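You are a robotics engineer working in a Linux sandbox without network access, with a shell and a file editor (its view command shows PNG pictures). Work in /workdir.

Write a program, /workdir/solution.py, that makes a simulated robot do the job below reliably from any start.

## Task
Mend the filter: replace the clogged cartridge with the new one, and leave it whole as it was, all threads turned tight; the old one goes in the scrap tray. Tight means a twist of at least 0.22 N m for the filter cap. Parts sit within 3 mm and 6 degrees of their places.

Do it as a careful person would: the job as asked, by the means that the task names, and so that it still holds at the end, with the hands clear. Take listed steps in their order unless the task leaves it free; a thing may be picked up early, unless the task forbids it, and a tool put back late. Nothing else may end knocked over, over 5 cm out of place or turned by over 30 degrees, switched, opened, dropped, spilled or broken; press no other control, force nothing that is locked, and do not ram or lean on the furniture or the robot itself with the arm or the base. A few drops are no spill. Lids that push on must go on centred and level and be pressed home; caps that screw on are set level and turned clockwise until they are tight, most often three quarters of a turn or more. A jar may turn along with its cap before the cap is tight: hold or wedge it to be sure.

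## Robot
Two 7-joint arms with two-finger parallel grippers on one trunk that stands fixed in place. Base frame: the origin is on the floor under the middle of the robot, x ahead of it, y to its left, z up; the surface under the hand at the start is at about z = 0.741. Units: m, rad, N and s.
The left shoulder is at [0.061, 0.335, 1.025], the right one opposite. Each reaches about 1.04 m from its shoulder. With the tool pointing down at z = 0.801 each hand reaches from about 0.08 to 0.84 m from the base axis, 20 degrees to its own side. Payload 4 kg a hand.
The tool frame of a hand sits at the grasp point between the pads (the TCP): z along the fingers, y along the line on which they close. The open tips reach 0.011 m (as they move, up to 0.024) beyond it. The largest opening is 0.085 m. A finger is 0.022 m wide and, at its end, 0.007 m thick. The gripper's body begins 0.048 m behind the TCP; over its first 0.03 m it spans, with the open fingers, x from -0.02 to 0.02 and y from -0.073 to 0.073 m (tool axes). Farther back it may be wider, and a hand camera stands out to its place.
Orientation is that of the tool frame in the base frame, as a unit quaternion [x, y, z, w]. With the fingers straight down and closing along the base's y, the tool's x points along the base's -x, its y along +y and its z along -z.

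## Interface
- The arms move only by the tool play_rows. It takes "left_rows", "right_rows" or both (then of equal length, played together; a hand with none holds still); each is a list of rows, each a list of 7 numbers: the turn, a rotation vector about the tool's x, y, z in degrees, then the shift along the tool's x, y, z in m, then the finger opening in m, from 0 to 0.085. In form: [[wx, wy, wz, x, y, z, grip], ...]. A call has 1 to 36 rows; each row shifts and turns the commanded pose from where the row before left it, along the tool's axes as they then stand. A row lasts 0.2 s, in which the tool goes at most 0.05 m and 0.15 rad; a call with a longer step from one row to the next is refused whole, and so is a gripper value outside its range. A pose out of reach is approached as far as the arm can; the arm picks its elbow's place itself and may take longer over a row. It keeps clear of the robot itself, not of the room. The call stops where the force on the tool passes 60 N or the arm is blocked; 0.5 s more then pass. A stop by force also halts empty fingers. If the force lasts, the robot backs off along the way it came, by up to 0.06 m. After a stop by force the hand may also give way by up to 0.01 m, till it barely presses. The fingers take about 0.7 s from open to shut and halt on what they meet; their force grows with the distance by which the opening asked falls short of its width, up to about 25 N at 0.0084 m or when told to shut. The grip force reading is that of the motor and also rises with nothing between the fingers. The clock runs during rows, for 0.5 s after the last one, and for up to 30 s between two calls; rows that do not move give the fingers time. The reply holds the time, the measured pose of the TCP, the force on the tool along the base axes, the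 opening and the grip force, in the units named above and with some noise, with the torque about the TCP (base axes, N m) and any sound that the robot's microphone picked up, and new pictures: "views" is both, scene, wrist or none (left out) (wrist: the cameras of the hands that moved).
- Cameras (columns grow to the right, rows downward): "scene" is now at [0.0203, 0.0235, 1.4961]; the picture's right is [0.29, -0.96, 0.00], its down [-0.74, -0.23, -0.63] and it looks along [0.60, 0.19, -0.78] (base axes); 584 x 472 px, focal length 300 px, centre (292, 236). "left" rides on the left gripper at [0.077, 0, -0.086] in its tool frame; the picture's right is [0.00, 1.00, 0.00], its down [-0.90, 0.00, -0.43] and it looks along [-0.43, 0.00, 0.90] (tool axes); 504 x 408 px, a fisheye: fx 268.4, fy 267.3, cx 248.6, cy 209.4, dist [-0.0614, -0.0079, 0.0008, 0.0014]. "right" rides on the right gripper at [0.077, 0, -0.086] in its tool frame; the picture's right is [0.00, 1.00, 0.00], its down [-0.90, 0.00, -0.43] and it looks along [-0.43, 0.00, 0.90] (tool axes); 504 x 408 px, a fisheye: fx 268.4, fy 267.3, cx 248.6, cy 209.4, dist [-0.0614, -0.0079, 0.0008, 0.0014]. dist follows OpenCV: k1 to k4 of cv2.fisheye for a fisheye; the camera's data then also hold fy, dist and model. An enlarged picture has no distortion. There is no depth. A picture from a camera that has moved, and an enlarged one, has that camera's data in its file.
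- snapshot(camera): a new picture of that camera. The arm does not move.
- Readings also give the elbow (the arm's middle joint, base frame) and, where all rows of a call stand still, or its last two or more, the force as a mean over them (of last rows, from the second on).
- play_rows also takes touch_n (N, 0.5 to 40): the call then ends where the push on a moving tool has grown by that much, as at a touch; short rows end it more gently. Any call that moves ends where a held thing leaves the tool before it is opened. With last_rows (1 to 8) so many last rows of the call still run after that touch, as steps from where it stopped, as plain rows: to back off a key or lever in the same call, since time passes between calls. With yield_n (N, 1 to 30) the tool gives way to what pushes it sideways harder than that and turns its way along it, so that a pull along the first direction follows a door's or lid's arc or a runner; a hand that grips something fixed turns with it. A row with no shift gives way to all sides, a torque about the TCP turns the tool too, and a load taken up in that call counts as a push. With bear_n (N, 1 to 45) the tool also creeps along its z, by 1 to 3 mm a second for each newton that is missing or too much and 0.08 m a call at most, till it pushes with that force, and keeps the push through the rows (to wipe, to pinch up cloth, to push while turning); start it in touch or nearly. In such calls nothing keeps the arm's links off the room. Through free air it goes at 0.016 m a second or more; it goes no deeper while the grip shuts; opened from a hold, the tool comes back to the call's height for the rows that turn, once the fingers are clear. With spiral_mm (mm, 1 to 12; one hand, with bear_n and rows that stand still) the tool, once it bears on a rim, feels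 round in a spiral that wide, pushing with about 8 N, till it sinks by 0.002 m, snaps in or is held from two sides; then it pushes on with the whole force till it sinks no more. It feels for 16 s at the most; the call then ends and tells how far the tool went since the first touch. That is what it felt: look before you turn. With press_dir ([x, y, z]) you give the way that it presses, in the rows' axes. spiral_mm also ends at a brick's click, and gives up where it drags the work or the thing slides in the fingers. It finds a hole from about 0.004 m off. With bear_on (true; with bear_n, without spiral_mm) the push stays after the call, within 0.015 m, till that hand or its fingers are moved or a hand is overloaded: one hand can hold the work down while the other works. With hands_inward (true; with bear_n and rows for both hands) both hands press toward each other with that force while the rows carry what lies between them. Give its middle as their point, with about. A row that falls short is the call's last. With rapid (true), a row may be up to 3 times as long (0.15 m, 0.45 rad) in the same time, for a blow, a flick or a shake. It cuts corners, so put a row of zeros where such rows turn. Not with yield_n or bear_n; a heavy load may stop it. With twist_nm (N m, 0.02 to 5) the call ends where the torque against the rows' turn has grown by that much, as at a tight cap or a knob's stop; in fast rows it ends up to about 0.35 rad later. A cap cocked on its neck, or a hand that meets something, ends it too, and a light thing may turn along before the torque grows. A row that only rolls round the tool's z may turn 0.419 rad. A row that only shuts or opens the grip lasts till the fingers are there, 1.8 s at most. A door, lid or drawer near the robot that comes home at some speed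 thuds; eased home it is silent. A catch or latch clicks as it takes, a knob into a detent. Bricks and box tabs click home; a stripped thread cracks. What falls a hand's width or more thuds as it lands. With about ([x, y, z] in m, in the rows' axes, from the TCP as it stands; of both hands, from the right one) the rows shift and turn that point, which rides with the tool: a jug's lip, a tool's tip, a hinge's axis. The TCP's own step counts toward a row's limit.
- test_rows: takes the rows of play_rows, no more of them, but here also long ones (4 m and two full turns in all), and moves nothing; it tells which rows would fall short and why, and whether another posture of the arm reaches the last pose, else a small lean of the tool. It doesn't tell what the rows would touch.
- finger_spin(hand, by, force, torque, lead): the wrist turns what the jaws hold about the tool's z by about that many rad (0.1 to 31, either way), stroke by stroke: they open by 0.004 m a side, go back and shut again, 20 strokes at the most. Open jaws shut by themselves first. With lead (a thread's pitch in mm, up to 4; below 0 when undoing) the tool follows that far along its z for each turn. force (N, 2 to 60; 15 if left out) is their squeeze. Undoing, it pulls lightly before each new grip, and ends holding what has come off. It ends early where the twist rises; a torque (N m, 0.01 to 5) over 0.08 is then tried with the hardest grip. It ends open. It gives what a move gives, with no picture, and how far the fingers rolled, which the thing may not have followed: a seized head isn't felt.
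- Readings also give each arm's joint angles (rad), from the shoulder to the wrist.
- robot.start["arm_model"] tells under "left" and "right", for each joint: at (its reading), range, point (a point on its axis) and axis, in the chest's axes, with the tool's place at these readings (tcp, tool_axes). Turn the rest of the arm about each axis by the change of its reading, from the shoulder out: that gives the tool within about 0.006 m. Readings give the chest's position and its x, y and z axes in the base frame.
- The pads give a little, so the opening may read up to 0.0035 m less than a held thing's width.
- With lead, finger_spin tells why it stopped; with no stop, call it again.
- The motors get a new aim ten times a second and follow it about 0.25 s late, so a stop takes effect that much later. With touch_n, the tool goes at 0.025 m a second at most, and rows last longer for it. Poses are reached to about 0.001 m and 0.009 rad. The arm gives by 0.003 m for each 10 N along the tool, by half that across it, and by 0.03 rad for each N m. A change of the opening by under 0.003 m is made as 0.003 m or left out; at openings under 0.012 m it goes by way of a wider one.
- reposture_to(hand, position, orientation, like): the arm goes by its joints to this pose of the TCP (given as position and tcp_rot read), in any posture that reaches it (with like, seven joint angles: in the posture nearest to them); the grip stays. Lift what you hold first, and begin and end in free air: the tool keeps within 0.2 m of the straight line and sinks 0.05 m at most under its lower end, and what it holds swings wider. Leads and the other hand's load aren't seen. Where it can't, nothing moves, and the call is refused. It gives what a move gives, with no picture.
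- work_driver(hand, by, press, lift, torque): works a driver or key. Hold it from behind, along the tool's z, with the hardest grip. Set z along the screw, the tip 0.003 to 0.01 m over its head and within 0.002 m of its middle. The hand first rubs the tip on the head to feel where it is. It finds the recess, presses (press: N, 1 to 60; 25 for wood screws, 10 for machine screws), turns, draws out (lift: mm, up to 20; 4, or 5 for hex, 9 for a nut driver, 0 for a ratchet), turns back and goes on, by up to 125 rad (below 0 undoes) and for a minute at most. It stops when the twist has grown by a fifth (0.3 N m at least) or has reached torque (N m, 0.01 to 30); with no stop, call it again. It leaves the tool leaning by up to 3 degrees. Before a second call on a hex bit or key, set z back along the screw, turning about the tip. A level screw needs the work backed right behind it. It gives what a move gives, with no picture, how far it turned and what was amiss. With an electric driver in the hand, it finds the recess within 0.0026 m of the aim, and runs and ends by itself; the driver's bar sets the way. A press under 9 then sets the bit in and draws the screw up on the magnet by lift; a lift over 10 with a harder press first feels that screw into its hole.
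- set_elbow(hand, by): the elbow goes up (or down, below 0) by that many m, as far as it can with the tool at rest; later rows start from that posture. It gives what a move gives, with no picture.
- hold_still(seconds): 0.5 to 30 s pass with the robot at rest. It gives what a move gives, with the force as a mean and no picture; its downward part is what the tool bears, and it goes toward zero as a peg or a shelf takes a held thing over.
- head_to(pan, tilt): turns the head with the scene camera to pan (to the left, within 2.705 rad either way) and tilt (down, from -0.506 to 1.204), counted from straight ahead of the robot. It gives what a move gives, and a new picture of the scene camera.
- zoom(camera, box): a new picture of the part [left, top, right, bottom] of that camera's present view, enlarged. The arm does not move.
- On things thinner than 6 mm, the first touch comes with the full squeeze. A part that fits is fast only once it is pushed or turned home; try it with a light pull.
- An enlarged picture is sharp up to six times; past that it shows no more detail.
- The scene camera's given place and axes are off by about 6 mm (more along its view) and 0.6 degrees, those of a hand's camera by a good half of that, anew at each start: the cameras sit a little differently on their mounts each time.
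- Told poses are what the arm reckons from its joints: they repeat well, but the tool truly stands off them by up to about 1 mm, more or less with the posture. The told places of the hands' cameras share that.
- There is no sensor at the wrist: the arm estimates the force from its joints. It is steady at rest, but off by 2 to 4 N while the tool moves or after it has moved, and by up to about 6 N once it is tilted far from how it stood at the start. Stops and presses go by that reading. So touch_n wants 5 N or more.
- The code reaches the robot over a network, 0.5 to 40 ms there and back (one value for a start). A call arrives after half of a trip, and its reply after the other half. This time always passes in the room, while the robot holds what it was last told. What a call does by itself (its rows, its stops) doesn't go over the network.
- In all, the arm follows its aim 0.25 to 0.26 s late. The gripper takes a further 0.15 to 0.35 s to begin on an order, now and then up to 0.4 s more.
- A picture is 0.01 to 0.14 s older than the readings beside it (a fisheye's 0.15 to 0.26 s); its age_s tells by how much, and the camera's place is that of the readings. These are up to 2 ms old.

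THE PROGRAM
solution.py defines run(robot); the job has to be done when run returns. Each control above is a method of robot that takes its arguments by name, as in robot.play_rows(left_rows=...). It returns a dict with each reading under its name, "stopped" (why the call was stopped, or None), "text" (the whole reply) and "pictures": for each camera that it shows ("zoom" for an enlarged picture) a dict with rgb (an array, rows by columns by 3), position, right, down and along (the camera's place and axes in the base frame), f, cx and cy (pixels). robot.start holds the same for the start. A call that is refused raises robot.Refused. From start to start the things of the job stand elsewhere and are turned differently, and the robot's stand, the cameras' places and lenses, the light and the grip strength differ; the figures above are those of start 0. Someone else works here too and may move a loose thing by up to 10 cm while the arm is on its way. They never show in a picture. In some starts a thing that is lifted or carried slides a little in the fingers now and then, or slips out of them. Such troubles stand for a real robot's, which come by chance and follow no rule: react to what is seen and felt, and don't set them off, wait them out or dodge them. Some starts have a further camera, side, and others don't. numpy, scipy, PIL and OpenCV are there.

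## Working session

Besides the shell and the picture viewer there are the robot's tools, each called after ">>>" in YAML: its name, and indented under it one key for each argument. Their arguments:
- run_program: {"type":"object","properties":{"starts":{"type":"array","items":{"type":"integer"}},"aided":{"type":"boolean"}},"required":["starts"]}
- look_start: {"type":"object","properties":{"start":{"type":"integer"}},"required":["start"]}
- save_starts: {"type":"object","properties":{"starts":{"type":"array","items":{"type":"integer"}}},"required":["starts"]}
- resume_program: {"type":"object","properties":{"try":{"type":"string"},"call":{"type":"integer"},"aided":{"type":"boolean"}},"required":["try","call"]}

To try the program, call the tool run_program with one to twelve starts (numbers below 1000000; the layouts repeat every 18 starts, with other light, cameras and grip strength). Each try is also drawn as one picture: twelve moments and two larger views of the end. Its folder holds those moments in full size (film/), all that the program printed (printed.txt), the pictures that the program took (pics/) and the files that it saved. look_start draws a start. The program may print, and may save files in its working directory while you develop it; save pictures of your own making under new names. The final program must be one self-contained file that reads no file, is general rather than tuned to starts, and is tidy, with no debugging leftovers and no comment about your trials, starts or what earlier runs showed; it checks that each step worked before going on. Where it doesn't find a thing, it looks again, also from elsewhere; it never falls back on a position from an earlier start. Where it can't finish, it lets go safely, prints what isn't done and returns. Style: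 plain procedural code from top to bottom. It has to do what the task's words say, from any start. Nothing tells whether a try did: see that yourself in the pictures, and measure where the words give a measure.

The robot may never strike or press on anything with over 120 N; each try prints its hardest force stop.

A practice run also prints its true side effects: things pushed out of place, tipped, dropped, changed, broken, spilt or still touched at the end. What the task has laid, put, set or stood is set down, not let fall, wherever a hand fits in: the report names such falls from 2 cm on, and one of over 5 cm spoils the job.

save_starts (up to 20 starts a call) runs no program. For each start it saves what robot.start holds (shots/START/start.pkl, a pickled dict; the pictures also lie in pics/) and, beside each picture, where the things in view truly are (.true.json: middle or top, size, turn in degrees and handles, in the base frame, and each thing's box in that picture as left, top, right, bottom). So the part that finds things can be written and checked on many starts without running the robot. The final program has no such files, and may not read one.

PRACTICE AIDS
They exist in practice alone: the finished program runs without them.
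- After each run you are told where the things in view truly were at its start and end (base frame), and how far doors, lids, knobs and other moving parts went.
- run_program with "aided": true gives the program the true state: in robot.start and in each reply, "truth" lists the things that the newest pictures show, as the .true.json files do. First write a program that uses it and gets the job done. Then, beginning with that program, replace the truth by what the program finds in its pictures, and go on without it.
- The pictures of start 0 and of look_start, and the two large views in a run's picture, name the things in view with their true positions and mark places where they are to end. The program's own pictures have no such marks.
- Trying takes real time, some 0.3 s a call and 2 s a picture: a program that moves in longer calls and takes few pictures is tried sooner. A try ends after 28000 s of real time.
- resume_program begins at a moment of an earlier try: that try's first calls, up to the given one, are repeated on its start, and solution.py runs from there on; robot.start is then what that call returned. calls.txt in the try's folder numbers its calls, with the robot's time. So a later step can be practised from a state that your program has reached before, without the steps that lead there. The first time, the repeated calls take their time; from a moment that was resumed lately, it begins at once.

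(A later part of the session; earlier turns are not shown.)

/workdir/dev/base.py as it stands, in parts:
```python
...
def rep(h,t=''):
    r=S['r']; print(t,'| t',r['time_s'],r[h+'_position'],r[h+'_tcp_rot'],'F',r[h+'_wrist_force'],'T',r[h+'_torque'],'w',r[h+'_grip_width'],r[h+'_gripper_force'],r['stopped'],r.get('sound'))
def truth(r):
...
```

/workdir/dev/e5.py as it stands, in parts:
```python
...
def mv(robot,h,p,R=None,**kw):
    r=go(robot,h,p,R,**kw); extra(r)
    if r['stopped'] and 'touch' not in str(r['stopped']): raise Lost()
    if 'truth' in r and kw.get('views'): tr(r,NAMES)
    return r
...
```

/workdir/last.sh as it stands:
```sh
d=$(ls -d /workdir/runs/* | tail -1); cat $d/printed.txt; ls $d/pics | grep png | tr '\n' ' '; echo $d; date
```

```bash
bash /workdir/last.sh | cut -c1-330
```

```text
go [ 0.35 -0.45  1.08] | t 3.8 [0.3492, -0.4498, 1.0796] [-0.001, 1.0, 0.003, 0.003] F [-0.3, 0.7, -0.6] T [-0.19, -0.04, -0.15] w 0.0852 0.0 None None
go [0.544 0.115 0.94 ] | t 5.8 [0.545, 0.1152, 0.9399] [0.001, 1.0, 0.001, -0.001] F [1.3, 0.0, -0.5] T [-0.07, 0.29, 0.11] w 0.0852 0.1 None None
     filter cap: [0.544, 0.115, 0.881] -89.0 t0 [0.869, 0.894]; filter bowl: [0.544, 0.115, 0.832] -89.0 t0 [0.79, 0.874]; clogged cartridge: [0.544, 0.115, 0.828] -89.0 t0 [0.79, 0.866]; new cartridge: [0.57, 0.248, 0.788] -20.0 t0 [0.75, 0.826]; scrap tray: [0.536, -0.043, 0.765] -89.0 t0 [0.75, 0.78]; filter body: [0.544, 0.1
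go [0.544 0.115 0.925] | t 6.9 [0.5439, 0.1149, 0.9253] [-0.175, 0.985, -0.002, 0.001] F [1.5, -0.5, 0.1] T [0.09, 0.24, 0.06] w 0.0852 0.0 None None
     filter cap: [0.544, 0.115, 0.881] -89.0 t0 [0.869, 0.894]; filter bowl: [0.544, 0.115, 0.832] -89.0 t0 [0.79, 0.874]; clogged cartridge: [0.544, 0.115, 0.828] -89.0 t0 [0.79, 0.866]; new cartridge: [0.57, 0.248, 0.788] -20.0 t0 [0.75, 0.826]; scrap tray: [0.536, -0.043, 0.765] -89.0 t0 [0.75, 0.78]; filter body: [0.544, 0.1
go [0.544 0.115 0.897] | t 7.8 [0.5437, 0.1145, 0.8966] [-0.174, 0.985, 0.003, 0.001] F [0.4, 0.6, -0.6] T [-0.29, -0.02, -0.04] w 0.0751 0.1 None None
pull | t 13.0 [0.5443, 0.1149, 0.8983] [0.985, 0.173, 0.0, 0.001] F [5.2, -2.2, -4.0] T [-0.29, 0.18, -0.12] w 0.0576 24.9 None None
pull | t 21.5 [0.5437, 0.1148, 0.8987] [0.985, 0.173, 0.001, 0.001] F [4.0, -2.2, -7.5] T [0.05, 0.16, -0.05] w 0.0576 24.4 None None
pull | t 30.1 [0.5437, 0.115, 0.8999] [0.985, 0.171, 0.003, 0.0] F [4.2, -0.3, -5.9] T [-0.24, 0.01, -0.07] w 0.0576 23.8 None None
pull | t 38.1 [0.5433, 0.1149, 0.9009] [0.985, 0.174, 0.002, 0.0] F [3.8, 0.0, -3.1] T [-0.07, 0.28, -0.02] w 0.0576 24.3 None None
pull | t 46.5 [0.5432, 0.1149, 0.9015] [0.985, 0.173, 0.002, 0.0] F [3.3, -0.4, -5.0] T [0.06, 0.24, 0.02] w 0.0576 24.6 None None
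pull | t 54.4 [0.543, 0.1148, 0.9028] [0.985, 0.173, 0.001, 0.001] F [3.1, 0.0, -7.0] T [-0.15, 0.25, 0.13] w 0.0576 24.4 None None
pull | t 63.3 [0.5431, 0.1145, 0.9027] [0.985, 0.174, 0.0, -0.001] F [0.0, 0.7, -8.5] T [0.07, 0.33, -0.01] w 0.0576 24.4 None None
pull | t 71.8 [0.5439, 0.1149, 0.9073] [0.985, 0.174, 0.0, -0.002] F [-0.9, 0.6, 0.4] T [-0.34, -0.06, -0.04] w 0.0576 24.5 None None
go [0.544 0.115 0.928] | t 72.9 [0.5437, 0.1159, 0.927] [0.985, 0.174, 0.001, 0.001] F [1.4, 1.5, -1.6] T [-0.48, 0.35, -0.08] w 0.0576 24.8 None None
     filter cap: [0.545, 0.116, 0.911] -87.0 t0 [0.898, 0.924]; filter bowl: [0.543, 0.115, 0.832] -90.0 t0 [0.79, 0.874]; clogged cartridge: [0.543, 0.115, 0.828] -90.0 t0 [0.79, 0.866]; new cartridge: [0.57, 0.248, 0.788] -20.0 t0 [0.75, 0.826]; scrap tray: [0.536, -0.043, 0.765] -89.0 t0 [0.75, 0.78]; filter body: [0.543, 0.1
go [0.414 0.035 0.928] | t 76.1 [0.413, 0.0347, 0.9287] [0.819, -0.574, 0.002, 0.0] F [1.6, -0.9, 0.6] T [0.09, 0.29, -0.03] w 0.0576 24.4 None None
go [0.414 0.035 0.795] | t 79.4 [0.4146, 0.0354, 0.7937] [-0.086, 0.996, 0.001, -0.002] F [-0.4, -0.9, 1.5] T [0.17, 0.01, 0.0] w 0.0576 24.6 None None
     filter cap: [0.414, 0.035, 0.778] 83.0 t0 [0.765, 0.791]; filter bowl: [0.543, 0.115, 0.832] -90.0 t0 [0.79, 0.874]; clogged cartridge: [0.543, 0.115, 0.828] -90.0 t0 [0.79, 0.866]; new cartridge: [0.57, 0.248, 0.788] -20.0 t0 [0.75, 0.826]; scrap tray: [0.536, -0.043, 0.765] -89.0 t0 [0.75, 0.78]; filter body: [0.543, 0.11
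go [0.414 0.035 0.77 ] | t 82.2 [0.4138, 0.036, 0.7785] [-0.087, 0.996, 0.001, -0.003] F [-0.6, 0.5, 0.2] T [-0.09, -0.05, 0.05] w 0.0576 24.8 stopped in row 11 (left hand): the force on the tool changed by as much as was asked; the commanded pose now lies on the row's line, as far along as the tool got None
   >> ["stopped in row 11 (left hand): the force on the tool changed by as much as was asked; the commanded pose now lies on the row's line, as far along as the tool got"]
go [0.3839 0.0358 1.    ] | t 86.6 [0.3824, 0.0362, 1.0004] [-0.087, 0.996, 0.0, 0.003] F [1.4, -0.3, -1.8] T [0.08, 0.11, -0.09] w 0.0852 0.0 None None
     filter cap: [0.408, 0.034, 0.762] 84.0 t0 [0.75, 0.775]; filter bowl: [0.543, 0.115, 0.832] -90.0 t0 [0.79, 0.874]; clogged cartridge: [0.543, 0.115, 0.828] -90.0 t0 [0.79, 0.866]; new cartridge: [0.57, 0.248, 0.788] -20.0 t0 [0.75, 0.826]; scrap tray: [0.536, -0.043, 0.765] -89.0 t0 [0.75, 0.78]; filter body: [0.543, 0.115
go [0.35 0.4  1.05] | t 90.1 [0.3492, 0.3998, 1.0485] [-0.087, 0.996, -0.001, 0.001] F [2.4, 0.7, 1.3] T [-0.32, 0.27, 0.02] w 0.0852 0.1 None None
     filter cap: [0.408, 0.034, 0.762] 84.0 t0 [0.75, 0.775]; filter bowl: [0.543, 0.115, 0.832] -90.0 t0 [0.79, 0.874]; clogged cartridge: [0.543, 0.115, 0.828] -90.0 t0 [0.79, 0.866]; new cartridge: [0.57, 0.248, 0.788] -20.0 t0 [0.75, 0.826]; filter body: [0.543, 0.115, 0.817] -90.0 t0 [0.75, 0.885];
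000_left.png 000_right.png 000_scene.png 002_left.png 004_left.png 006_left.png 038_left.png 041_left.png 045_left.png 045_scene.png 046_scene.png 047_zoom.png /workdir/runs/006_start0
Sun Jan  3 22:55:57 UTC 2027
```

```bash
cd /workdir; sed -i "s/'touch' not in str/'as much as was asked' not in str/" dev/e5.py; sed -i "s/f\"{n}: {T\[n\]\['centre'\]} {T\[n\]\['yaw'\]} t{T\[n\]\['tilt'\]} {T\[n\]\['foot_top_z'\]};\"/f\"{n.replace('filter ','').split()[0]}{T[n]['centre']} {T[n]['yaw']:.0f} t{T[n]['tilt']};\"/; s/r\['stopped'\],r.get('sound'))/str(r['stopped'])[:20])/" dev/base.py; cat dev/base.py dev/e5.py > solution.py
```

```text
(no output)
```

>>> run_program:
  starts: [0,1,2,3,7,8]
  aided: true

```text
start 0: the program ran to its end; ended at 204 s after 95 calls; force stops 0; side effects: none; picture: runs/007_start0/film.png
truly, at the start (base frame, m): new cartridge middle [0.57, 0.248, 0.788], turned -20.0 degrees; filter bowl middle [0.544, 0.115, 0.832], turned -89.0 degrees; filter cap middle [0.544, 0.115, 0.881], turned -89.0 degrees; clogged cartridge middle [0.544, 0.115, 0.828], turned -89.0 degrees; scrap tray top [0.536, -0.043, 0.754], turned -89.0 degrees; scrap tray middle [0.536, -0.043, 0.765], turned -89.0 degrees; filter body middle [0.544, 0.115, 0.817], turned -89.0 degrees; filter work board middle [0.604, 0.116, 0.745], turned -89.0 degrees
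truly, at the end (base frame, m): new cartridge middle [0.545, 0.115, 0.828], turned -24.0 degrees; filter bowl middle [0.543, 0.115, 0.832], turned -89.0 degrees; filter cap middle [0.544, 0.115, 0.885], turned -25.0 degrees; clogged cartridge middle [0.536, -0.042, 0.792], turned -113.0 degrees; scrap tray top [0.536, -0.043, 0.754], turned -89.0 degrees; filter body middle [0.544, 0.115, 0.817], turned -89.0 degrees; filter work board middle [0.604, 0.116, 0.745], turned -89.0 degrees; scrap tray middle [0.536, -0.043, 0.765], turned -89.0 degrees; filter leaflet middle [0.773, 0.118, 0.882], turned -89.0 degrees; green coupling middle [0.599, 0.433, 0.758], turned -124.0 degrees; orange coupling middle [0.693, 0.434, 0.758], turned -119.0 degrees; blue coupling middle [0.645, 0.494, 0.758], turned -91.0 degrees
.1 None
go [0.413 0.035 0.778] | t 155.5 [0.4129, 0.0346, 0.7781] [-0.085, 0.996, -0.002, -0.003] F [2.1, 1.2, -0.2] T [-0.22, 0.15, 0.09] w 0.0804 0.0 None
grip 0.000 | t 157.3 [0.4133, 0.0349, 0.7785] [-0.084, 0.996, -0.002, -0.003] F [0.5, 0.5, -0.9] T [-0.18, -0.09, 0.08] w 0.0576 24.8 None
go [0.413 0.035 0.928] | t 160.7 [0.4127, 0.0348, 0.9291] [0.82, -0.573, 0.003, 0.0] F [0.3, 1.3, -1.7] T [-0.43, 0.06, -0.03] w 0.0576 24.8 None
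go [0.544 0.115 0.928] | t 163.8 [0.5441, 0.1156, 0.9268] [0.985, 0.175, 0.0, -0.003] F [1.2, 0.1, -0.8] T [-0.16, 0.18, 0.07] w 0.0576 24.9 None
     cap[0.545, 0.116, 0.911] -86 t0; bowl[0.544, 0.115, 0.832] -89 t0; clogged[0.537, -0.042, 0.792] -113 t0; new[0.545, 0.115, 0.828] -24 t0; scrap[0.537, -0.043, 0.765] -89 t0; body[0.544, 0.114, 0.817] -89 t0;
go [0.544 0.115 0.89 ] | t 167.4 [0.5437, 0.1145, 0.9035] [0.985, 0.172, 0.001, 0.001] F [2.0, -1.2, 0.1] T [-0.01, 0.11, 0.02] w 0.0571 24.5 stopped in row 16 (l
   >> ["stopped in row 16 (left hand): the force on the tool changed by as much as was asked; the commanded pose now lies on the row's line, as far along as the tool got"]
     cap[0.544, 0.114, 0.887] -86 t0; bowl[0.544, 0.115, 0.832] -89 t0; clogged[0.537, -0.042, 0.792] -113 t0; new[0.545, 0.115, 0.828] -24 t0; scrap[0.537, -0.043, 0.765] -89 t0; body[0.544, 0.114, 0.817] -89 t0;
screw | t 173.0 [0.5442, 0.1148, 0.9027] [-0.174, 0.985, 0.0, -0.001] F [3.4, -2.2, -1.6] T [-0.03, 0.22, 0.0] w 0.0571 24.2 None
     cap[0.544, 0.115, 0.887] 95 t0; body[0.544, 0.115, 0.817] -89 t0; bowl[0.544, 0.115, 0.832] -89 t0;
screw | t 181.4 [0.5438, 0.1147, 0.9029] [-0.169, 0.986, 0.002, 0.0] F [5.5, -2.7, -2.5] T [0.05, 0.44, 0.05] w 0.0571 24.0 None
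     cap[0.544, 0.115, 0.886] -85 t0; body[0.544, 0.115, 0.817] -89 t0; bowl[0.543, 0.115, 0.832] -89 t0;
screw | t 191.8 [0.543, 0.1143, 0.9043] [-0.174, 0.985, 0.001, 0.0] F [0.9, -6.1, 0.1] T [0.54, 0.28, 0.02] w 0.0571 24.3 None
screw | t 202.4 [0.5438, 0.1147, 0.904] [-0.645, 0.764, 0.0, -0.003] F [-0.3, 2.1, 0.0] T [-0.59, -0.05, 0.02] w 0.0571 25.1 stopped in row 14 (l
   >> ['stopped in row 14 (left hand): the torque grew by the amount asked; the commanded pose is now the measured one']
grip 0.080 | t 203.5 [0.5437, 0.1147, 0.9039] [-0.645, 0.764, 0.0, -0.003] F [-1.0, 3.6, -0.5] T [-0.68, -0.06, 0.05] w 0.0801 0.1 None
go [0.544 0.115 0.93 ] | t 204.2 [0.5434, 0.1144, 0.9302] [-0.645, 0.764, -0.001, -0.003] F [0.7, 1.9, -0.6] T [-0.32, 0.12, -0.1] w 0.0801 0.2 None

start 1: the program ran to its end; ended at 147 s after 71 calls; force stops 1, the hardest at 68 N; side effects: filter body was pushed out of place; picture: runs/007_start1/film.png
truly, at the start (base frame, m): new cartridge middle [0.453, 0.219, 0.786], turned 132.0 degrees; filter bowl middle [0.544, 0.052, 0.83], turned -78.0 degrees; filter cap middle [0.544, 0.052, 0.88], turned -78.0 degrees; clogged cartridge middle [0.544, 0.052, 0.826], turned -78.0 degrees; scrap tray top [0.566, -0.104, 0.752], turned -78.0 degrees; green coupling middle [0.537, 0.375, 0.756], turned -113.0 degrees; scrap tray middle [0.566, -0.104, 0.763], turned -78.0 degrees; blue coupling middle [0.571, 0.443, 0.756], turned -81.0 degrees; orange coupling middle [0.629, 0.394, 0.756], turned -109.0 degrees; filter body middle [0.544, 0.052, 0.815], turned -78.0 degrees; pink coupling middle [0.663, 0.462, 0.756], turned -81.0 degrees; green tube middle [0.495, 0.583, 0.751]; filter work board middle [0.602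, 0.064, 0.743], turned -78.0 degrees; filter leaflet middle [0.768, 0.098, 0.881], turned -78.0 degrees
truly, at the end (base frame, m): new cartridge middle [0.545, 0.053, 0.786], turned 129.0 degrees; filter bowl middle [0.413, 0.083, 0.83], turned -79.0 degrees; filter cap middle [0.413, 0.083, 0.88], turned -79.0 degrees; clogged cartridge middle [0.413, 0.083, 0.826], turned -79.0 degrees; scrap tray top [0.566, -0.104, 0.752], turned -78.0 degrees; green coupling middle [0.537, 0.375, 0.756], turned -113.0 degrees; blue coupling middle [0.571, 0.443, 0.756], turned -81.0 degrees; green tube middle [0.495, 0.583, 0.751]; orange coupling middle [0.629, 0.394, 0.756], turned -109.0 degrees; filter body middle [0.413, 0.083, 0.815], turned -79.0 degrees; orange tube middle [0.587, 0.602, 0.751]; pink coupling middle [0.663, 0.462, 0.756], turned -81.0 degrees
.9] T [0.13, 0.02, 0.02] w 0.0395 40.4 None
go [0.544 0.052 0.843] | t 133.0 [0.5445, 0.0516, 0.8442] [0.09, 0.987, -0.01, 0.13] F [-0.6, -0.6, -1.6] T [0.02, -0.02, 0.07] w 0.0395 40.7 None
     cap[0.413, 0.083, 0.88] -79 t0; bowl[0.413, 0.083, 0.83] -79 t0; clogged[0.413, 0.083, 0.826] -79 t0; new[0.545, 0.052, 0.817] 132 t0; scrap[0.566, -0.104, 0.763] -78 t0; body[0.413, 0.083, 0.815] -79 t0;
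grip 0.065 | t 134.1 [0.5445, 0.0516, 0.8442] [0.085, 0.988, -0.009, 0.13] F [-0.4, -0.4, -1.0] T [0.02, 0.0, 0.08] w 0.0654 0.0 None
go [0.544 0.052 0.928] | t 136.0 [0.5434, 0.0515, 0.9274] [0.088, 0.987, -0.014, 0.131] F [-1.2, -1.9, -1.7] T [0.17, -0.2, -0.05] w 0.0851 0.1 None
     cap[0.413, 0.083, 0.88] -79 t0; bowl[0.413, 0.083, 0.83] -79 t0; clogged[0.413, 0.083, 0.826] -79 t0; new[0.544, 0.053, 0.786] 129 t0; scrap[0.566, -0.104, 0.763] -78 t0; body[0.413, 0.083, 0.815] -79 t0;
go [0.414 0.082 0.928] | t 137.4 [0.4142, 0.0829, 0.9274] [0.085, 0.988, -0.011, 0.132] F [-1.6, -1.8, -2.2] T [0.22, -0.19, -0.01] w 0.0851 0.1 None
     cap[0.413, 0.083, 0.88] -79 t0; bowl[0.413, 0.083, 0.83] -79 t0; clogged[0.413, 0.083, 0.826] -79 t0; new[0.544, 0.053, 0.786] 129 t0; scrap[0.566, -0.104, 0.763] -78 t0; body[0.413, 0.083, 0.815] -79 t0;
go [0.413 0.083 0.878] | t 139.1 [0.414, 0.083, 0.8794] [0.089, 0.988, -0.012, 0.127] F [-1.7, -1.7, -1.3] T [0.12, -0.09, -0.14] w 0.0851 0.2 None
go [0.413 0.083 0.818] | t 140.6 [0.4143, 0.0826, 0.849] [0.084, 0.988, -0.018, 0.132] F [-3.5, -0.8, 3.7] T [0.19, -0.4, -0.05] w 0.0851 0.1 stopped in row 4 (le
   >> ['stops so far: 1, the hardest at 68 N', 'stopped in row 4 (left hand): the force on the tool passed its limit at 68 N (the readings are from after the stop); the commanded pose is now the measured one']
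   >> ['stops so far: 1, the hardest at 68 N']
go [0.3846 0.0825 1.    ] | t 144.5 [0.3852, 0.0826, 0.9982] [0.086, 0.988, -0.011, 0.132] F [-1.3, -2.2, 1.0] T [0.28, -0.15, -0.09] w 0.0851 0.1 None
     cap[0.413, 0.083, 0.88] -79 t0; bowl[0.413, 0.083, 0.83] -79 t0; clogged[0.413, 0.083, 0.826] -79 t0; new[0.545, 0.053, 0.786] 129 t0; scrap[0.566, -0.104, 0.763] -78 t0; body[0.413, 0.083, 0.815] -79 t0;
go [0.35 0.4  1.05] | t 147.4 [0.35, 0.4, 1.0498] [0.088, 0.988, -0.013, 0.126] F [-2.2, -2.3, -0.8] T [0.27, -0.32, -0.05] w 0.0851 0.1 None
     cap[0.413, 0.083, 0.88] -79 t0; bowl[0.413, 0.083, 0.83] -79 t0; clogged[0.413, 0.083, 0.826] -79 t0; new[0.545, 0.053, 0.786] 129 t0; body[0.413, 0.083, 0.815] -79 t0;

start 2: the program ran to its end; ended at 302 s after 115 calls; force stops 0; side effects: filter clogged was dropped, not set down; picture: runs/007_start2/film.png
truly, at the start (base frame, m): new cartridge middle [0.415, 0.283, 0.789], turned 57.0 degrees; filter bowl middle [0.494, 0.106, 0.833], turned -80.0 degrees; filter cap middle [0.494, 0.106, 0.882], turned -80.0 degrees; clogged cartridge middle [0.494, 0.106, 0.829], turned -80.0 degrees; scrap tray top [0.511, -0.052, 0.755], turned -80.0 degrees; scrap tray middle [0.511, -0.052, 0.766], turned -80.0 degrees; filter body middle [0.494, 0.106, 0.818], turned -80.0 degrees; green coupling middle [0.499, 0.429, 0.759], turned -115.0 degrees; filter work board middle [0.554, 0.116, 0.746], turned -80.0 degrees
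truly, at the end (base frame, m): new cartridge middle [0.495, 0.106, 0.829], turned 57.0 degrees; filter bowl middle [0.493, 0.106, 0.833], turned -80.0 degrees; filter cap middle [0.38, 0.032, 0.763], turned 139.0 degrees; clogged cartridge middle [0.487, -0.077, 0.793], turned 111.0 degrees; scrap tray top [0.511, -0.052, 0.755], turned -80.0 degrees; filter body middle [0.494, 0.106, 0.818], turned -80.0 degrees; filter work board middle [0.554, 0.116, 0.746], turned -80.0 degrees; scrap tray middle [0.511, -0.052, 0.766], turned -80.0 degrees; filter leaflet middle [0.72, 0.144, 0.883], turned -80.0 degrees; green coupling middle [0.499, 0.429, 0.759], turned -115.0 degrees; orange coupling middle [0.592, 0.445, 0.759], turned -111.0 degrees; blue coupling middle [0.535, 0.496, 0.759], turned -83.0 degrees
, 0.171, 0.002, -0.001] F [-0.8, -1.2, 2.2] T [0.36, -0.1, 0.0] w 0.0 28.3 stopped in row 13 (l
   >> ["stopped in row 13 (left hand): the force on the tool changed by as much as was asked; the commanded pose now lies on the row's line, as far along as the tool got"]
     cap[0.38, 0.032, 0.763] 139 t0; bowl[0.493, 0.106, 0.833] -80 t0; clogged[0.487, -0.077, 0.793] 111 t0; new[0.495, 0.106, 0.829] 57 t0; scrap[0.511, -0.052, 0.766] -80 t0; body[0.494, 0.106, 0.818] -80 t0;
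screw | t 184.4 [0.4938, 0.1057, 0.9096] [-0.17, 0.985, -0.003, 0.001] F [-0.9, -0.4, 2.6] T [0.11, -0.15, 0.02] w 0.0 28.4 None
     cap[0.38, 0.032, 0.763] 139 t0; body[0.494, 0.106, 0.818] -80 t0; bowl[0.493, 0.106, 0.833] -80 t0;
screw | t 196.5 [0.4947, 0.1061, 0.9094] [-0.174, 0.985, -0.002, 0.001] F [-0.7, -1.1, 1.3] T [0.23, -0.43, 0.06] w 0.0 22.0 None
     cap[0.38, 0.032, 0.763] 139 t0; body[0.494, 0.106, 0.818] -80 t0; bowl[0.493, 0.106, 0.833] -80 t0;
screw | t 206.5 [0.4943, 0.1059, 0.9096] [-0.17, 0.985, 0.0, 0.001] F [-1.1, 0.1, 1.4] T [0.08, -0.42, 0.03] w 0.0 28.2 None
screw | t 216.6 [0.4944, 0.1059, 0.9095] [-0.171, 0.985, -0.002, -0.001] F [-1.8, -0.7, 1.0] T [0.45, -0.38, 0.09] w 0.0 29.0 None
screw | t 226.8 [0.4941, 0.1062, 0.9093] [-0.17, 0.985, 0.0, 0.0] F [0.5, -0.6, 1.3] T [0.13, 0.01, -0.01] w 0.0 21.4 None
screw | t 236.7 [0.4943, 0.1057, 0.9092] [-0.17, 0.985, 0.001, 0.002] F [-0.5, -1.6, 0.1] T [0.36, -0.2, 0.02] w 0.0 27.5 None
screw | t 246.3 [0.4939, 0.1053, 0.9095] [-0.17, 0.985, 0.0, 0.0] F [-0.7, 0.2, 1.6] T [0.08, -0.15, -0.05] w 0.0 29.1 None
screw | t 255.8 [0.4943, 0.1055, 0.9096] [-0.173, 0.985, -0.001, -0.001] F [-1.1, -0.2, 1.1] T [0.06, -0.27, -0.06] w 0.0 25.7 None
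screw | t 265.6 [0.4942, 0.1059, 0.9097] [-0.171, 0.985, -0.002, 0.0] F [-0.1, -1.4, 2.6] T [0.28, -0.02, 0.02] w 0.0 28.6 None
screw | t 275.3 [0.4939, 0.1059, 0.9096] [-0.174, 0.985, -0.001, 0.002] F [-1.6, -0.4, 1.4] T [0.18, -0.37, -0.02] w 0.0 27.0 None
screw | t 286.3 [0.494, 0.1052, 0.9096] [-0.173, 0.985, 0.002, 0.001] F [-1.1, -1.6, 1.0] T [0.36, -0.16, -0.03] w 0.0 29.1 None
screw | t 296.0 [0.4943, 0.1062, 0.9094] [-0.171, 0.985, -0.001, -0.002] F [-1.9, -0.3, 3.0] T [0.41, -0.33, -0.09] w 0.0 28.9 None
grip 0.080 | t 301.6 [0.4939, 0.1061, 0.9093] [0.985, 0.172, 0.0, 0.001] F [0.3, -1.9, 0.0] T [0.32, 0.06, -0.08] w 0.08 0.2 None
go [0.494 0.106 0.931] | t 302.3 [0.4946, 0.106, 0.9307] [0.985, 0.172, 0.0, 0.001] F [0.8, 0.3, 0.7] T [0.0, -0.04, -0.04] w 0.08 0.2 None

start 3: the program ran to its end; ended at 310 s after 116 calls; force stops 0; side effects: filter clogged was dropped, not set down; picture: runs/007_start3/film.png
truly, at the start (base frame, m): new cartridge middle [0.583, 0.283, 0.789], turned 156.0 degrees; filter bowl middle [0.524, 0.073, 0.833], turned -87.0 degrees; filter cap middle [0.524, 0.073, 0.882], turned -87.0 degrees; clogged cartridge middle [0.524, 0.073, 0.829], turned -87.0 degrees; scrap tray top [0.521, -0.086, 0.755], turned -87.0 degrees; scrap tray middle [0.521, -0.086, 0.766], turned -87.0 degrees; filter body middle [0.524, 0.073, 0.818], turned -87.0 degrees; filter work board middle [0.584, 0.076, 0.746], turned -87.0 degrees; filter leaflet middle [0.752, 0.084, 0.883], turned -87.0 degrees; green coupling middle [0.567, 0.393, 0.759], turned -122.0 degrees
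truly, at the end (base frame, m): new cartridge middle [0.525, 0.073, 0.829], turned 144.0 degrees; filter bowl middle [0.413, 0.127, 0.779], turned -25.0 degrees; filter cap middle [0.397, -0.004, 0.763], turned 24.0 degrees; clogged cartridge middle [0.529, -0.087, 0.775], turned 10.0 degrees; scrap tray top [0.521, -0.085, 0.755], turned -87.0 degrees; filter body middle [0.524, 0.073, 0.818], turned -87.0 degrees; filter work board middle [0.584, 0.076, 0.746], turned -87.0 degrees; scrap tray middle [0.521, -0.085, 0.766], turned -87.0 degrees; filter leaflet middle [0.752, 0.084, 0.883], turned -87.0 degrees; green coupling middle [0.567, 0.393, 0.759], turned -122.0 degrees; orange coupling middle [0.661, 0.397, 0.759], turned -118.0 degrees; blue coupling middle [0.612, 0.455, 0.759], turned -90.0 degrees
] 10 t90; new[0.525, 0.073, 0.829] 144 t0; scrap[0.521, -0.085, 0.766] -87 t0; body[0.524, 0.073, 0.818] -87 t0;
go [0.524 0.073 0.891] | t 182.4 [0.4705, 0.0613, 0.9201] [0.7, 0.712, 0.002, 0.052] F [0.1, -0.6, 0.3] T [0.19, 0.26, -0.08] w 0.0 22.0 None
     cap[0.397, -0.004, 0.763] 24 t180; bowl[0.413, 0.127, 0.779] -25 t90; clogged[0.529, -0.087, 0.775] 10 t90; new[0.525, 0.073, 0.829] 144 t0; scrap[0.521, -0.085, 0.766] -87 t0; body[0.524, 0.073, 0.818] -87 t0;
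screw | t 183.4 [0.4696, 0.0611, 0.9197] [0.703, 0.71, 0.005, 0.054] F [0.1, -0.9, -0.6] T [0.23, 0.18, -0.05] w 0.0 22.3 None
     cap[0.397, -0.004, 0.763] 24 t180; body[0.524, 0.073, 0.818] -87 t0; bowl[0.413, 0.127, 0.779] -25 t90;
screw | t 195.7 [0.469, 0.0606, 0.9193] [0.704, 0.708, 0.003, 0.053] F [0.4, -0.5, 1.0] T [0.16, 0.09, -0.23] w 0.0 21.2 None
     cap[0.397, -0.004, 0.763] 24 t180; body[0.524, 0.073, 0.818] -87 t0; bowl[0.413, 0.127, 0.779] -25 t90;
screw | t 206.0 [0.4692, 0.0604, 0.9193] [0.703, 0.709, 0.001, 0.052] F [-0.6, -1.4, -0.6] T [0.34, 0.04, 0.0] w 0.0 21.4 None
screw | t 216.5 [0.4694, 0.0608, 0.9202] [0.703, 0.71, 0.001, 0.055] F [-0.4, -1.6, -0.7] T [0.37, -0.08, 0.0] w 0.0 22.2 None
screw | t 227.1 [0.4695, 0.0612, 0.9194] [0.703, 0.709, 0.002, 0.054] F [-1.1, -0.1, -0.2] T [-0.08, -0.1, 0.01] w 0.0 21.6 None
screw | t 237.8 [0.469, 0.0611, 0.9194] [0.704, 0.708, 0.002, 0.055] F [-0.2, -0.7, 0.1] T [0.28, 0.08, 0.05] w 0.0 22.9 None
screw | t 248.3 [0.4696, 0.0608, 0.9193] [0.704, 0.708, 0.002, 0.054] F [-1.6, -1.1, -0.4] T [0.22, -0.13, -0.02] w 0.0 22.1 None
screw | t 259.9 [0.4691, 0.0611, 0.9201] [0.703, 0.71, 0.001, 0.053] F [-1.3, -0.8, 1.2] T [0.18, 0.03, -0.07] w 0.0 20.2 None
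screw | t 270.9 [0.4693, 0.0609, 0.9193] [0.703, 0.71, 0.003, 0.053] F [-2.2, -1.6, 0.4] T [0.22, -0.34, -0.09] w 0.0 22.5 None
screw | t 281.5 [0.4691, 0.0609, 0.9198] [0.703, 0.71, 0.003, 0.054] F [-0.2, -1.3, -0.3] T [0.18, 0.1, 0.0] w 0.0 20.9 None
screw | t 292.0 [0.4696, 0.0609, 0.9196] [0.702, 0.71, 0.001, 0.053] F [0.2, -0.7, -0.8] T [0.16, 0.07, -0.14] w 0.0 20.4 None
screw | t 302.8 [0.4689, 0.0614, 0.9203] [0.704, 0.708, 0.0, 0.056] F [-0.6, -1.4, 0.0] T [0.3, -0.04, -0.15] w 0.0 21.6 None
grip 0.080 | t 308.4 [0.4696, 0.0608, 0.9194] [0.711, -0.701, 0.054, -0.006] F [-0.3, -0.8, 1.4] T [0.36, 0.04, -0.07] w 0.0802 0.1 None
go [0.524 0.073 0.931] | t 309.5 [0.5244, 0.0733, 0.9307] [0.71, -0.702, 0.052, -0.005] F [-1.6, -0.5, 2.0] T [0.22, -0.04, -0.21] w 0.0802 0.0 None

start 7: the program ran to its end; ended at 187 s after 91 calls; force stops 0; side effects: none; picture: runs/007_start7/film.png
truly, at the start (base frame, m): new cartridge middle [0.496, 0.206, 0.779], turned -19.0 degrees; filter bowl middle [0.502, -0.016, 0.823], turned -100.0 degrees; filter cap middle [0.502, -0.016, 0.873], turned -100.0 degrees; clogged cartridge middle [0.502, -0.016, 0.819], turned -100.0 degrees; scrap tray top [0.466, -0.17, 0.745], turned -100.0 degrees; scrap tray middle [0.466, -0.17, 0.756], turned -100.0 degrees; filter body middle [0.502, -0.016, 0.808], turned -100.0 degrees; filter leaflet middle [0.728, -0.055, 0.874], turned -100.0 degrees; filter work board middle [0.561, -0.026, 0.736], turned -100.0 degrees; green coupling middle [0.614, 0.287, 0.749], turned -134.0 degrees
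truly, at the end (base frame, m): new cartridge middle [0.502, -0.016, 0.819], turned -24.0 degrees; filter bowl middle [0.503, -0.017, 0.823], turned -99.0 degrees; filter cap middle [0.502, -0.017, 0.877], turned -54.0 degrees; clogged cartridge middle [0.466, -0.172, 0.783], turned -124.0 degrees; scrap tray top [0.466, -0.171, 0.745], turned -100.0 degrees; filter body middle [0.502, -0.017, 0.808], turned -99.0 degrees; filter work board middle [0.561, -0.027, 0.736], turned -100.0 degrees; scrap tray middle [0.466, -0.171, 0.756], turned -100.0 degrees; filter leaflet middle [0.728, -0.055, 0.874], turned -100.0 degrees; green coupling middle [0.614, 0.287, 0.749], turned -134.0 degrees; orange coupling middle [0.706, 0.271, 0.749], turned -130.0 degrees; blue coupling middle [0.67, 0.338, 0.749], turned -102.0 degrees
; scrap[0.466, -0.171, 0.756] -100 t0; body[0.502, -0.017, 0.808] -99 t0;
go [ 0.372 -0.096  0.811] | t 157.4 [0.3708, -0.0958, 0.8099] [-0.089, 0.996, -0.002, -0.001] F [1.1, 2.0, 0.5] T [-0.51, 0.05, 0.01] w 0.0801 0.0 None
go [ 0.372 -0.096  0.769] | t 158.6 [0.3725, -0.0967, 0.7691] [-0.089, 0.996, -0.001, -0.002] F [-0.3, 0.3, 1.3] T [-0.12, 0.03, 0.01] w 0.0801 0.0 None
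grip 0.000 | t 160.4 [0.3723, -0.0964, 0.7694] [-0.089, 0.996, 0.0, -0.002] F [0.7, 1.5, -0.9] T [-0.34, 0.1, -0.01] w 0.058 22.6 None
go [ 0.372 -0.096  0.919] | t 163.7 [0.3719, -0.096, 0.9202] [0.818, -0.576, -0.001, -0.001] F [0.1, 1.9, -1.6] T [-0.59, 0.09, -0.08] w 0.058 22.6 None
go [ 0.502 -0.016  0.919] | t 166.8 [0.5024, -0.0156, 0.918] [0.985, 0.174, 0.001, 0.001] F [-0.5, 0.2, -0.9] T [-0.17, -0.11, -0.05] w 0.058 22.1 None
     cap[0.502, -0.016, 0.902] -97 t0; bowl[0.503, -0.017, 0.823] -99 t0; clogged[0.466, -0.172, 0.783] -124 t0; new[0.502, -0.017, 0.819] -24 t0; scrap[0.466, -0.171, 0.756] -100 t0; body[0.502, -0.017, 0.808] -99 t0;
go [ 0.502 -0.016  0.881] | t 170.2 [0.5013, -0.0164, 0.8944] [0.985, 0.174, 0.0, 0.002] F [0.3, 1.3, 1.7] T [-0.28, 0.11, 0.07] w 0.058 22.5 stopped in row 14 (l
   >> ["stopped in row 14 (left hand): the force on the tool changed by as much as was asked; the commanded pose now lies on the row's line, as far along as the tool got"]
     cap[0.502, -0.017, 0.879] -96 t0; bowl[0.503, -0.017, 0.823] -99 t0; clogged[0.466, -0.172, 0.783] -124 t0; new[0.502, -0.017, 0.819] -24 t0; scrap[0.466, -0.171, 0.756] -100 t0; body[0.502, -0.017, 0.808] -99 t0;
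screw | t 175.3 [0.5019, -0.0166, 0.8936] [-0.175, 0.985, 0.002, 0.0] F [-0.2, -0.2, -1.1] T [-0.08, -0.04, -0.04] w 0.058 22.3 None
     cap[0.502, -0.017, 0.878] 84 t0; body[0.502, -0.017, 0.808] -99 t0; bowl[0.503, -0.017, 0.823] -99 t0;
screw | t 185.2 [0.5014, -0.017, 0.8944] [-0.517, 0.856, 0.0, -0.001] F [-1.0, -0.7, -1.5] T [0.0, -0.05, -0.02] w 0.058 22.9 stopped in row 16 (l
   >> ['stopped in row 16 (left hand): the torque grew by the amount asked; the commanded pose is now the measured one']
     cap[0.502, -0.017, 0.877] -54 t0; body[0.502, -0.017, 0.808] -99 t0; bowl[0.503, -0.017, 0.823] -99 t0;
grip 0.080 | t 186.6 [0.5014, -0.0169, 0.8944] [-0.517, 0.856, 0.0, -0.001] F [-0.6, 0.7, -1.8] T [0.06, -0.06, 0.03] w 0.0801 0.0 None
go [ 0.502 -0.016  0.921] | t 187.3 [0.5021, -0.0162, 0.9218] [-0.517, 0.856, -0.001, -0.002] F [-1.2, 1.1, 0.5] T [-0.26, -0.17, 0.03] w 0.0801 0.1 None

start 8: the program ran to its end; ended at 192 s after 93 calls; force stops 0; side effects: none; picture: runs/007_start8/film.png
truly, at the start (base frame, m): new cartridge middle [0.479, 0.139, 0.788], turned -103.0 degrees; filter bowl middle [0.434, -0.049, 0.832], turned -88.0 degrees; filter cap middle [0.434, -0.049, 0.882], turned -88.0 degrees; clogged cartridge middle [0.434, -0.049, 0.828], turned -88.0 degrees; scrap tray top [0.431, -0.207, 0.754], turned -88.0 degrees; filter body middle [0.434, -0.049, 0.818], turned -88.0 degrees; green coupling middle [0.48, 0.271, 0.758], turned -122.0 degrees; filter leaflet middle [0.663, -0.039, 0.883], turned -88.0 degrees; filter work board middle [0.494, -0.046, 0.746], turned -88.0 degrees; orange coupling middle [0.574, 0.275, 0.758], turned -118.0 degrees; blue coupling middle [0.525, 0.333, 0.758], turned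 -90.0 degrees; scrap tray middle [0.431, -0.207, 0.765], turned -88.0 degrees; pink coupling middle [0.619, 0.337, 0.758], turned -90.0 degrees; inlet block middle [0.738, 0.319, 0.789], turned -88.0 degrees
truly, at the end (base frame, m): new cartridge middle [0.434, -0.049, 0.828], turned -103.0 degrees; filter bowl middle [0.433, -0.05, 0.832], turned -88.0 degrees; filter cap middle [0.434, -0.049, 0.887], turned -109.0 degrees; clogged cartridge middle [0.431, -0.208, 0.792], turned -112.0 degrees; scrap tray top [0.431, -0.207, 0.754], turned -88.0 degrees; filter body middle [0.434, -0.049, 0.818], turned -88.0 degrees; filter work board middle [0.494, -0.046, 0.746], turned -88.0 degrees; scrap tray middle [0.431, -0.207, 0.765], turned -88.0 degrees; filter leaflet middle [0.663, -0.039, 0.883], turned -88.0 degrees; green coupling middle [0.48, 0.271, 0.758], turned -122.0 degrees; orange coupling middle [0.574, 0.275, 0.758], turned -118.0 degrees; blue coupling middle [0.525, 0.333, 0.758], turned -90.0 degrees
289, 0.8199] [-0.086, 0.996, -0.001, 0.002] F [-0.7, 0.3, 0.0] T [-0.15, -0.11, 0.02] w 0.0803 0.1 None
go [ 0.304 -0.129  0.778] | t 157.7 [0.3043, -0.1291, 0.7773] [-0.086, 0.996, 0.0, 0.002] F [0.1, 0.2, 2.2] T [-0.08, 0.04, 0.19] w 0.0799 0.1 None
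grip 0.000 | t 159.5 [0.3041, -0.1288, 0.7778] [-0.086, 0.996, 0.0, -0.001] F [0.7, -1.3, 0.3] T [0.1, 0.1, -0.01] w 0.0572 26.7 None
go [ 0.304 -0.129  0.928] | t 162.8 [0.3038, -0.1293, 0.9283] [0.82, -0.572, -0.001, -0.001] F [-0.4, -0.8, -0.6] T [-0.05, 0.13, -0.06] w 0.0572 26.7 None
go [ 0.434 -0.049  0.928] | t 166.7 [0.434, -0.0491, 0.9273] [0.985, 0.174, 0.001, 0.001] F [0.3, -0.5, -0.3] T [-0.05, -0.02, 0.04] w 0.0572 26.4 None
     cap[0.433, -0.049, 0.913] -84 t0; bowl[0.434, -0.05, 0.832] -88 t0; clogged[0.431, -0.208, 0.792] -112 t0; new[0.434, -0.049, 0.828] -103 t0; scrap[0.431, -0.207, 0.765] -88 t0; body[0.434, -0.049, 0.818] -88 t0;
go [ 0.434 -0.049  0.89 ] | t 170.4 [0.4348, -0.0491, 0.903] [0.985, 0.174, 0.001, 0.0] F [1.1, 0.1, -1.2] T [-0.1, 0.12, 0.18] w 0.0572 26.7 stopped in row 16 (l
   >> ["stopped in row 16 (left hand): the force on the tool changed by as much as was asked; the commanded pose now lies on the row's line, as far along as the tool got"]
     cap[0.434, -0.049, 0.888] -84 t0; bowl[0.434, -0.05, 0.832] -88 t0; clogged[0.431, -0.208, 0.792] -112 t0; new[0.434, -0.049, 0.828] -103 t0; scrap[0.431, -0.207, 0.765] -88 t0; body[0.434, -0.049, 0.818] -88 t0;
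screw | t 174.7 [0.4342, -0.0493, 0.902] [-0.172, 0.985, 0.001, 0.001] F [4.3, -2.7, -1.1] T [0.05, 0.21, 0.26] w 0.0572 26.4 None
     cap[0.434, -0.049, 0.887] 96 t0; body[0.434, -0.049, 0.818] -88 t0; bowl[0.433, -0.05, 0.832] -88 t0;
screw | t 184.2 [0.435, -0.0489, 0.9017] [-0.173, 0.985, 0.001, 0.001] F [2.5, 2.2, 0.6] T [-0.28, -0.02, 0.03] w 0.0572 26.4 None
     cap[0.434, -0.049, 0.887] -84 t0; body[0.434, -0.049, 0.818] -88 t0; bowl[0.433, -0.05, 0.833] -88 t0;
screw | t 190.2 [0.4339, -0.0491, 0.903] [0.999, -0.038, 0.001, -0.001] F [-0.2, 0.2, 1.1] T [-0.18, -0.03, 0.18] w 0.0572 26.6 stopped in row 4 (le
   >> ['stopped in row 4 (left hand): the torque grew by the amount asked; the commanded pose is now the measured one']
grip 0.080 | t 191.5 [0.4339, -0.0491, 0.903] [0.999, -0.038, 0.001, -0.001] F [0.0, 0.2, 1.2] T [-0.16, -0.03, 0.23] w 0.0799 0.2 None
go [ 0.434 -0.049  0.93 ] | t 192.3 [0.4342, -0.0489, 0.9302] [0.999, -0.038, 0.001, 0.0] F [-0.2, -0.2, -1.0] T [-0.04, -0.06, -0.14] w 0.0799 0.0 None
```

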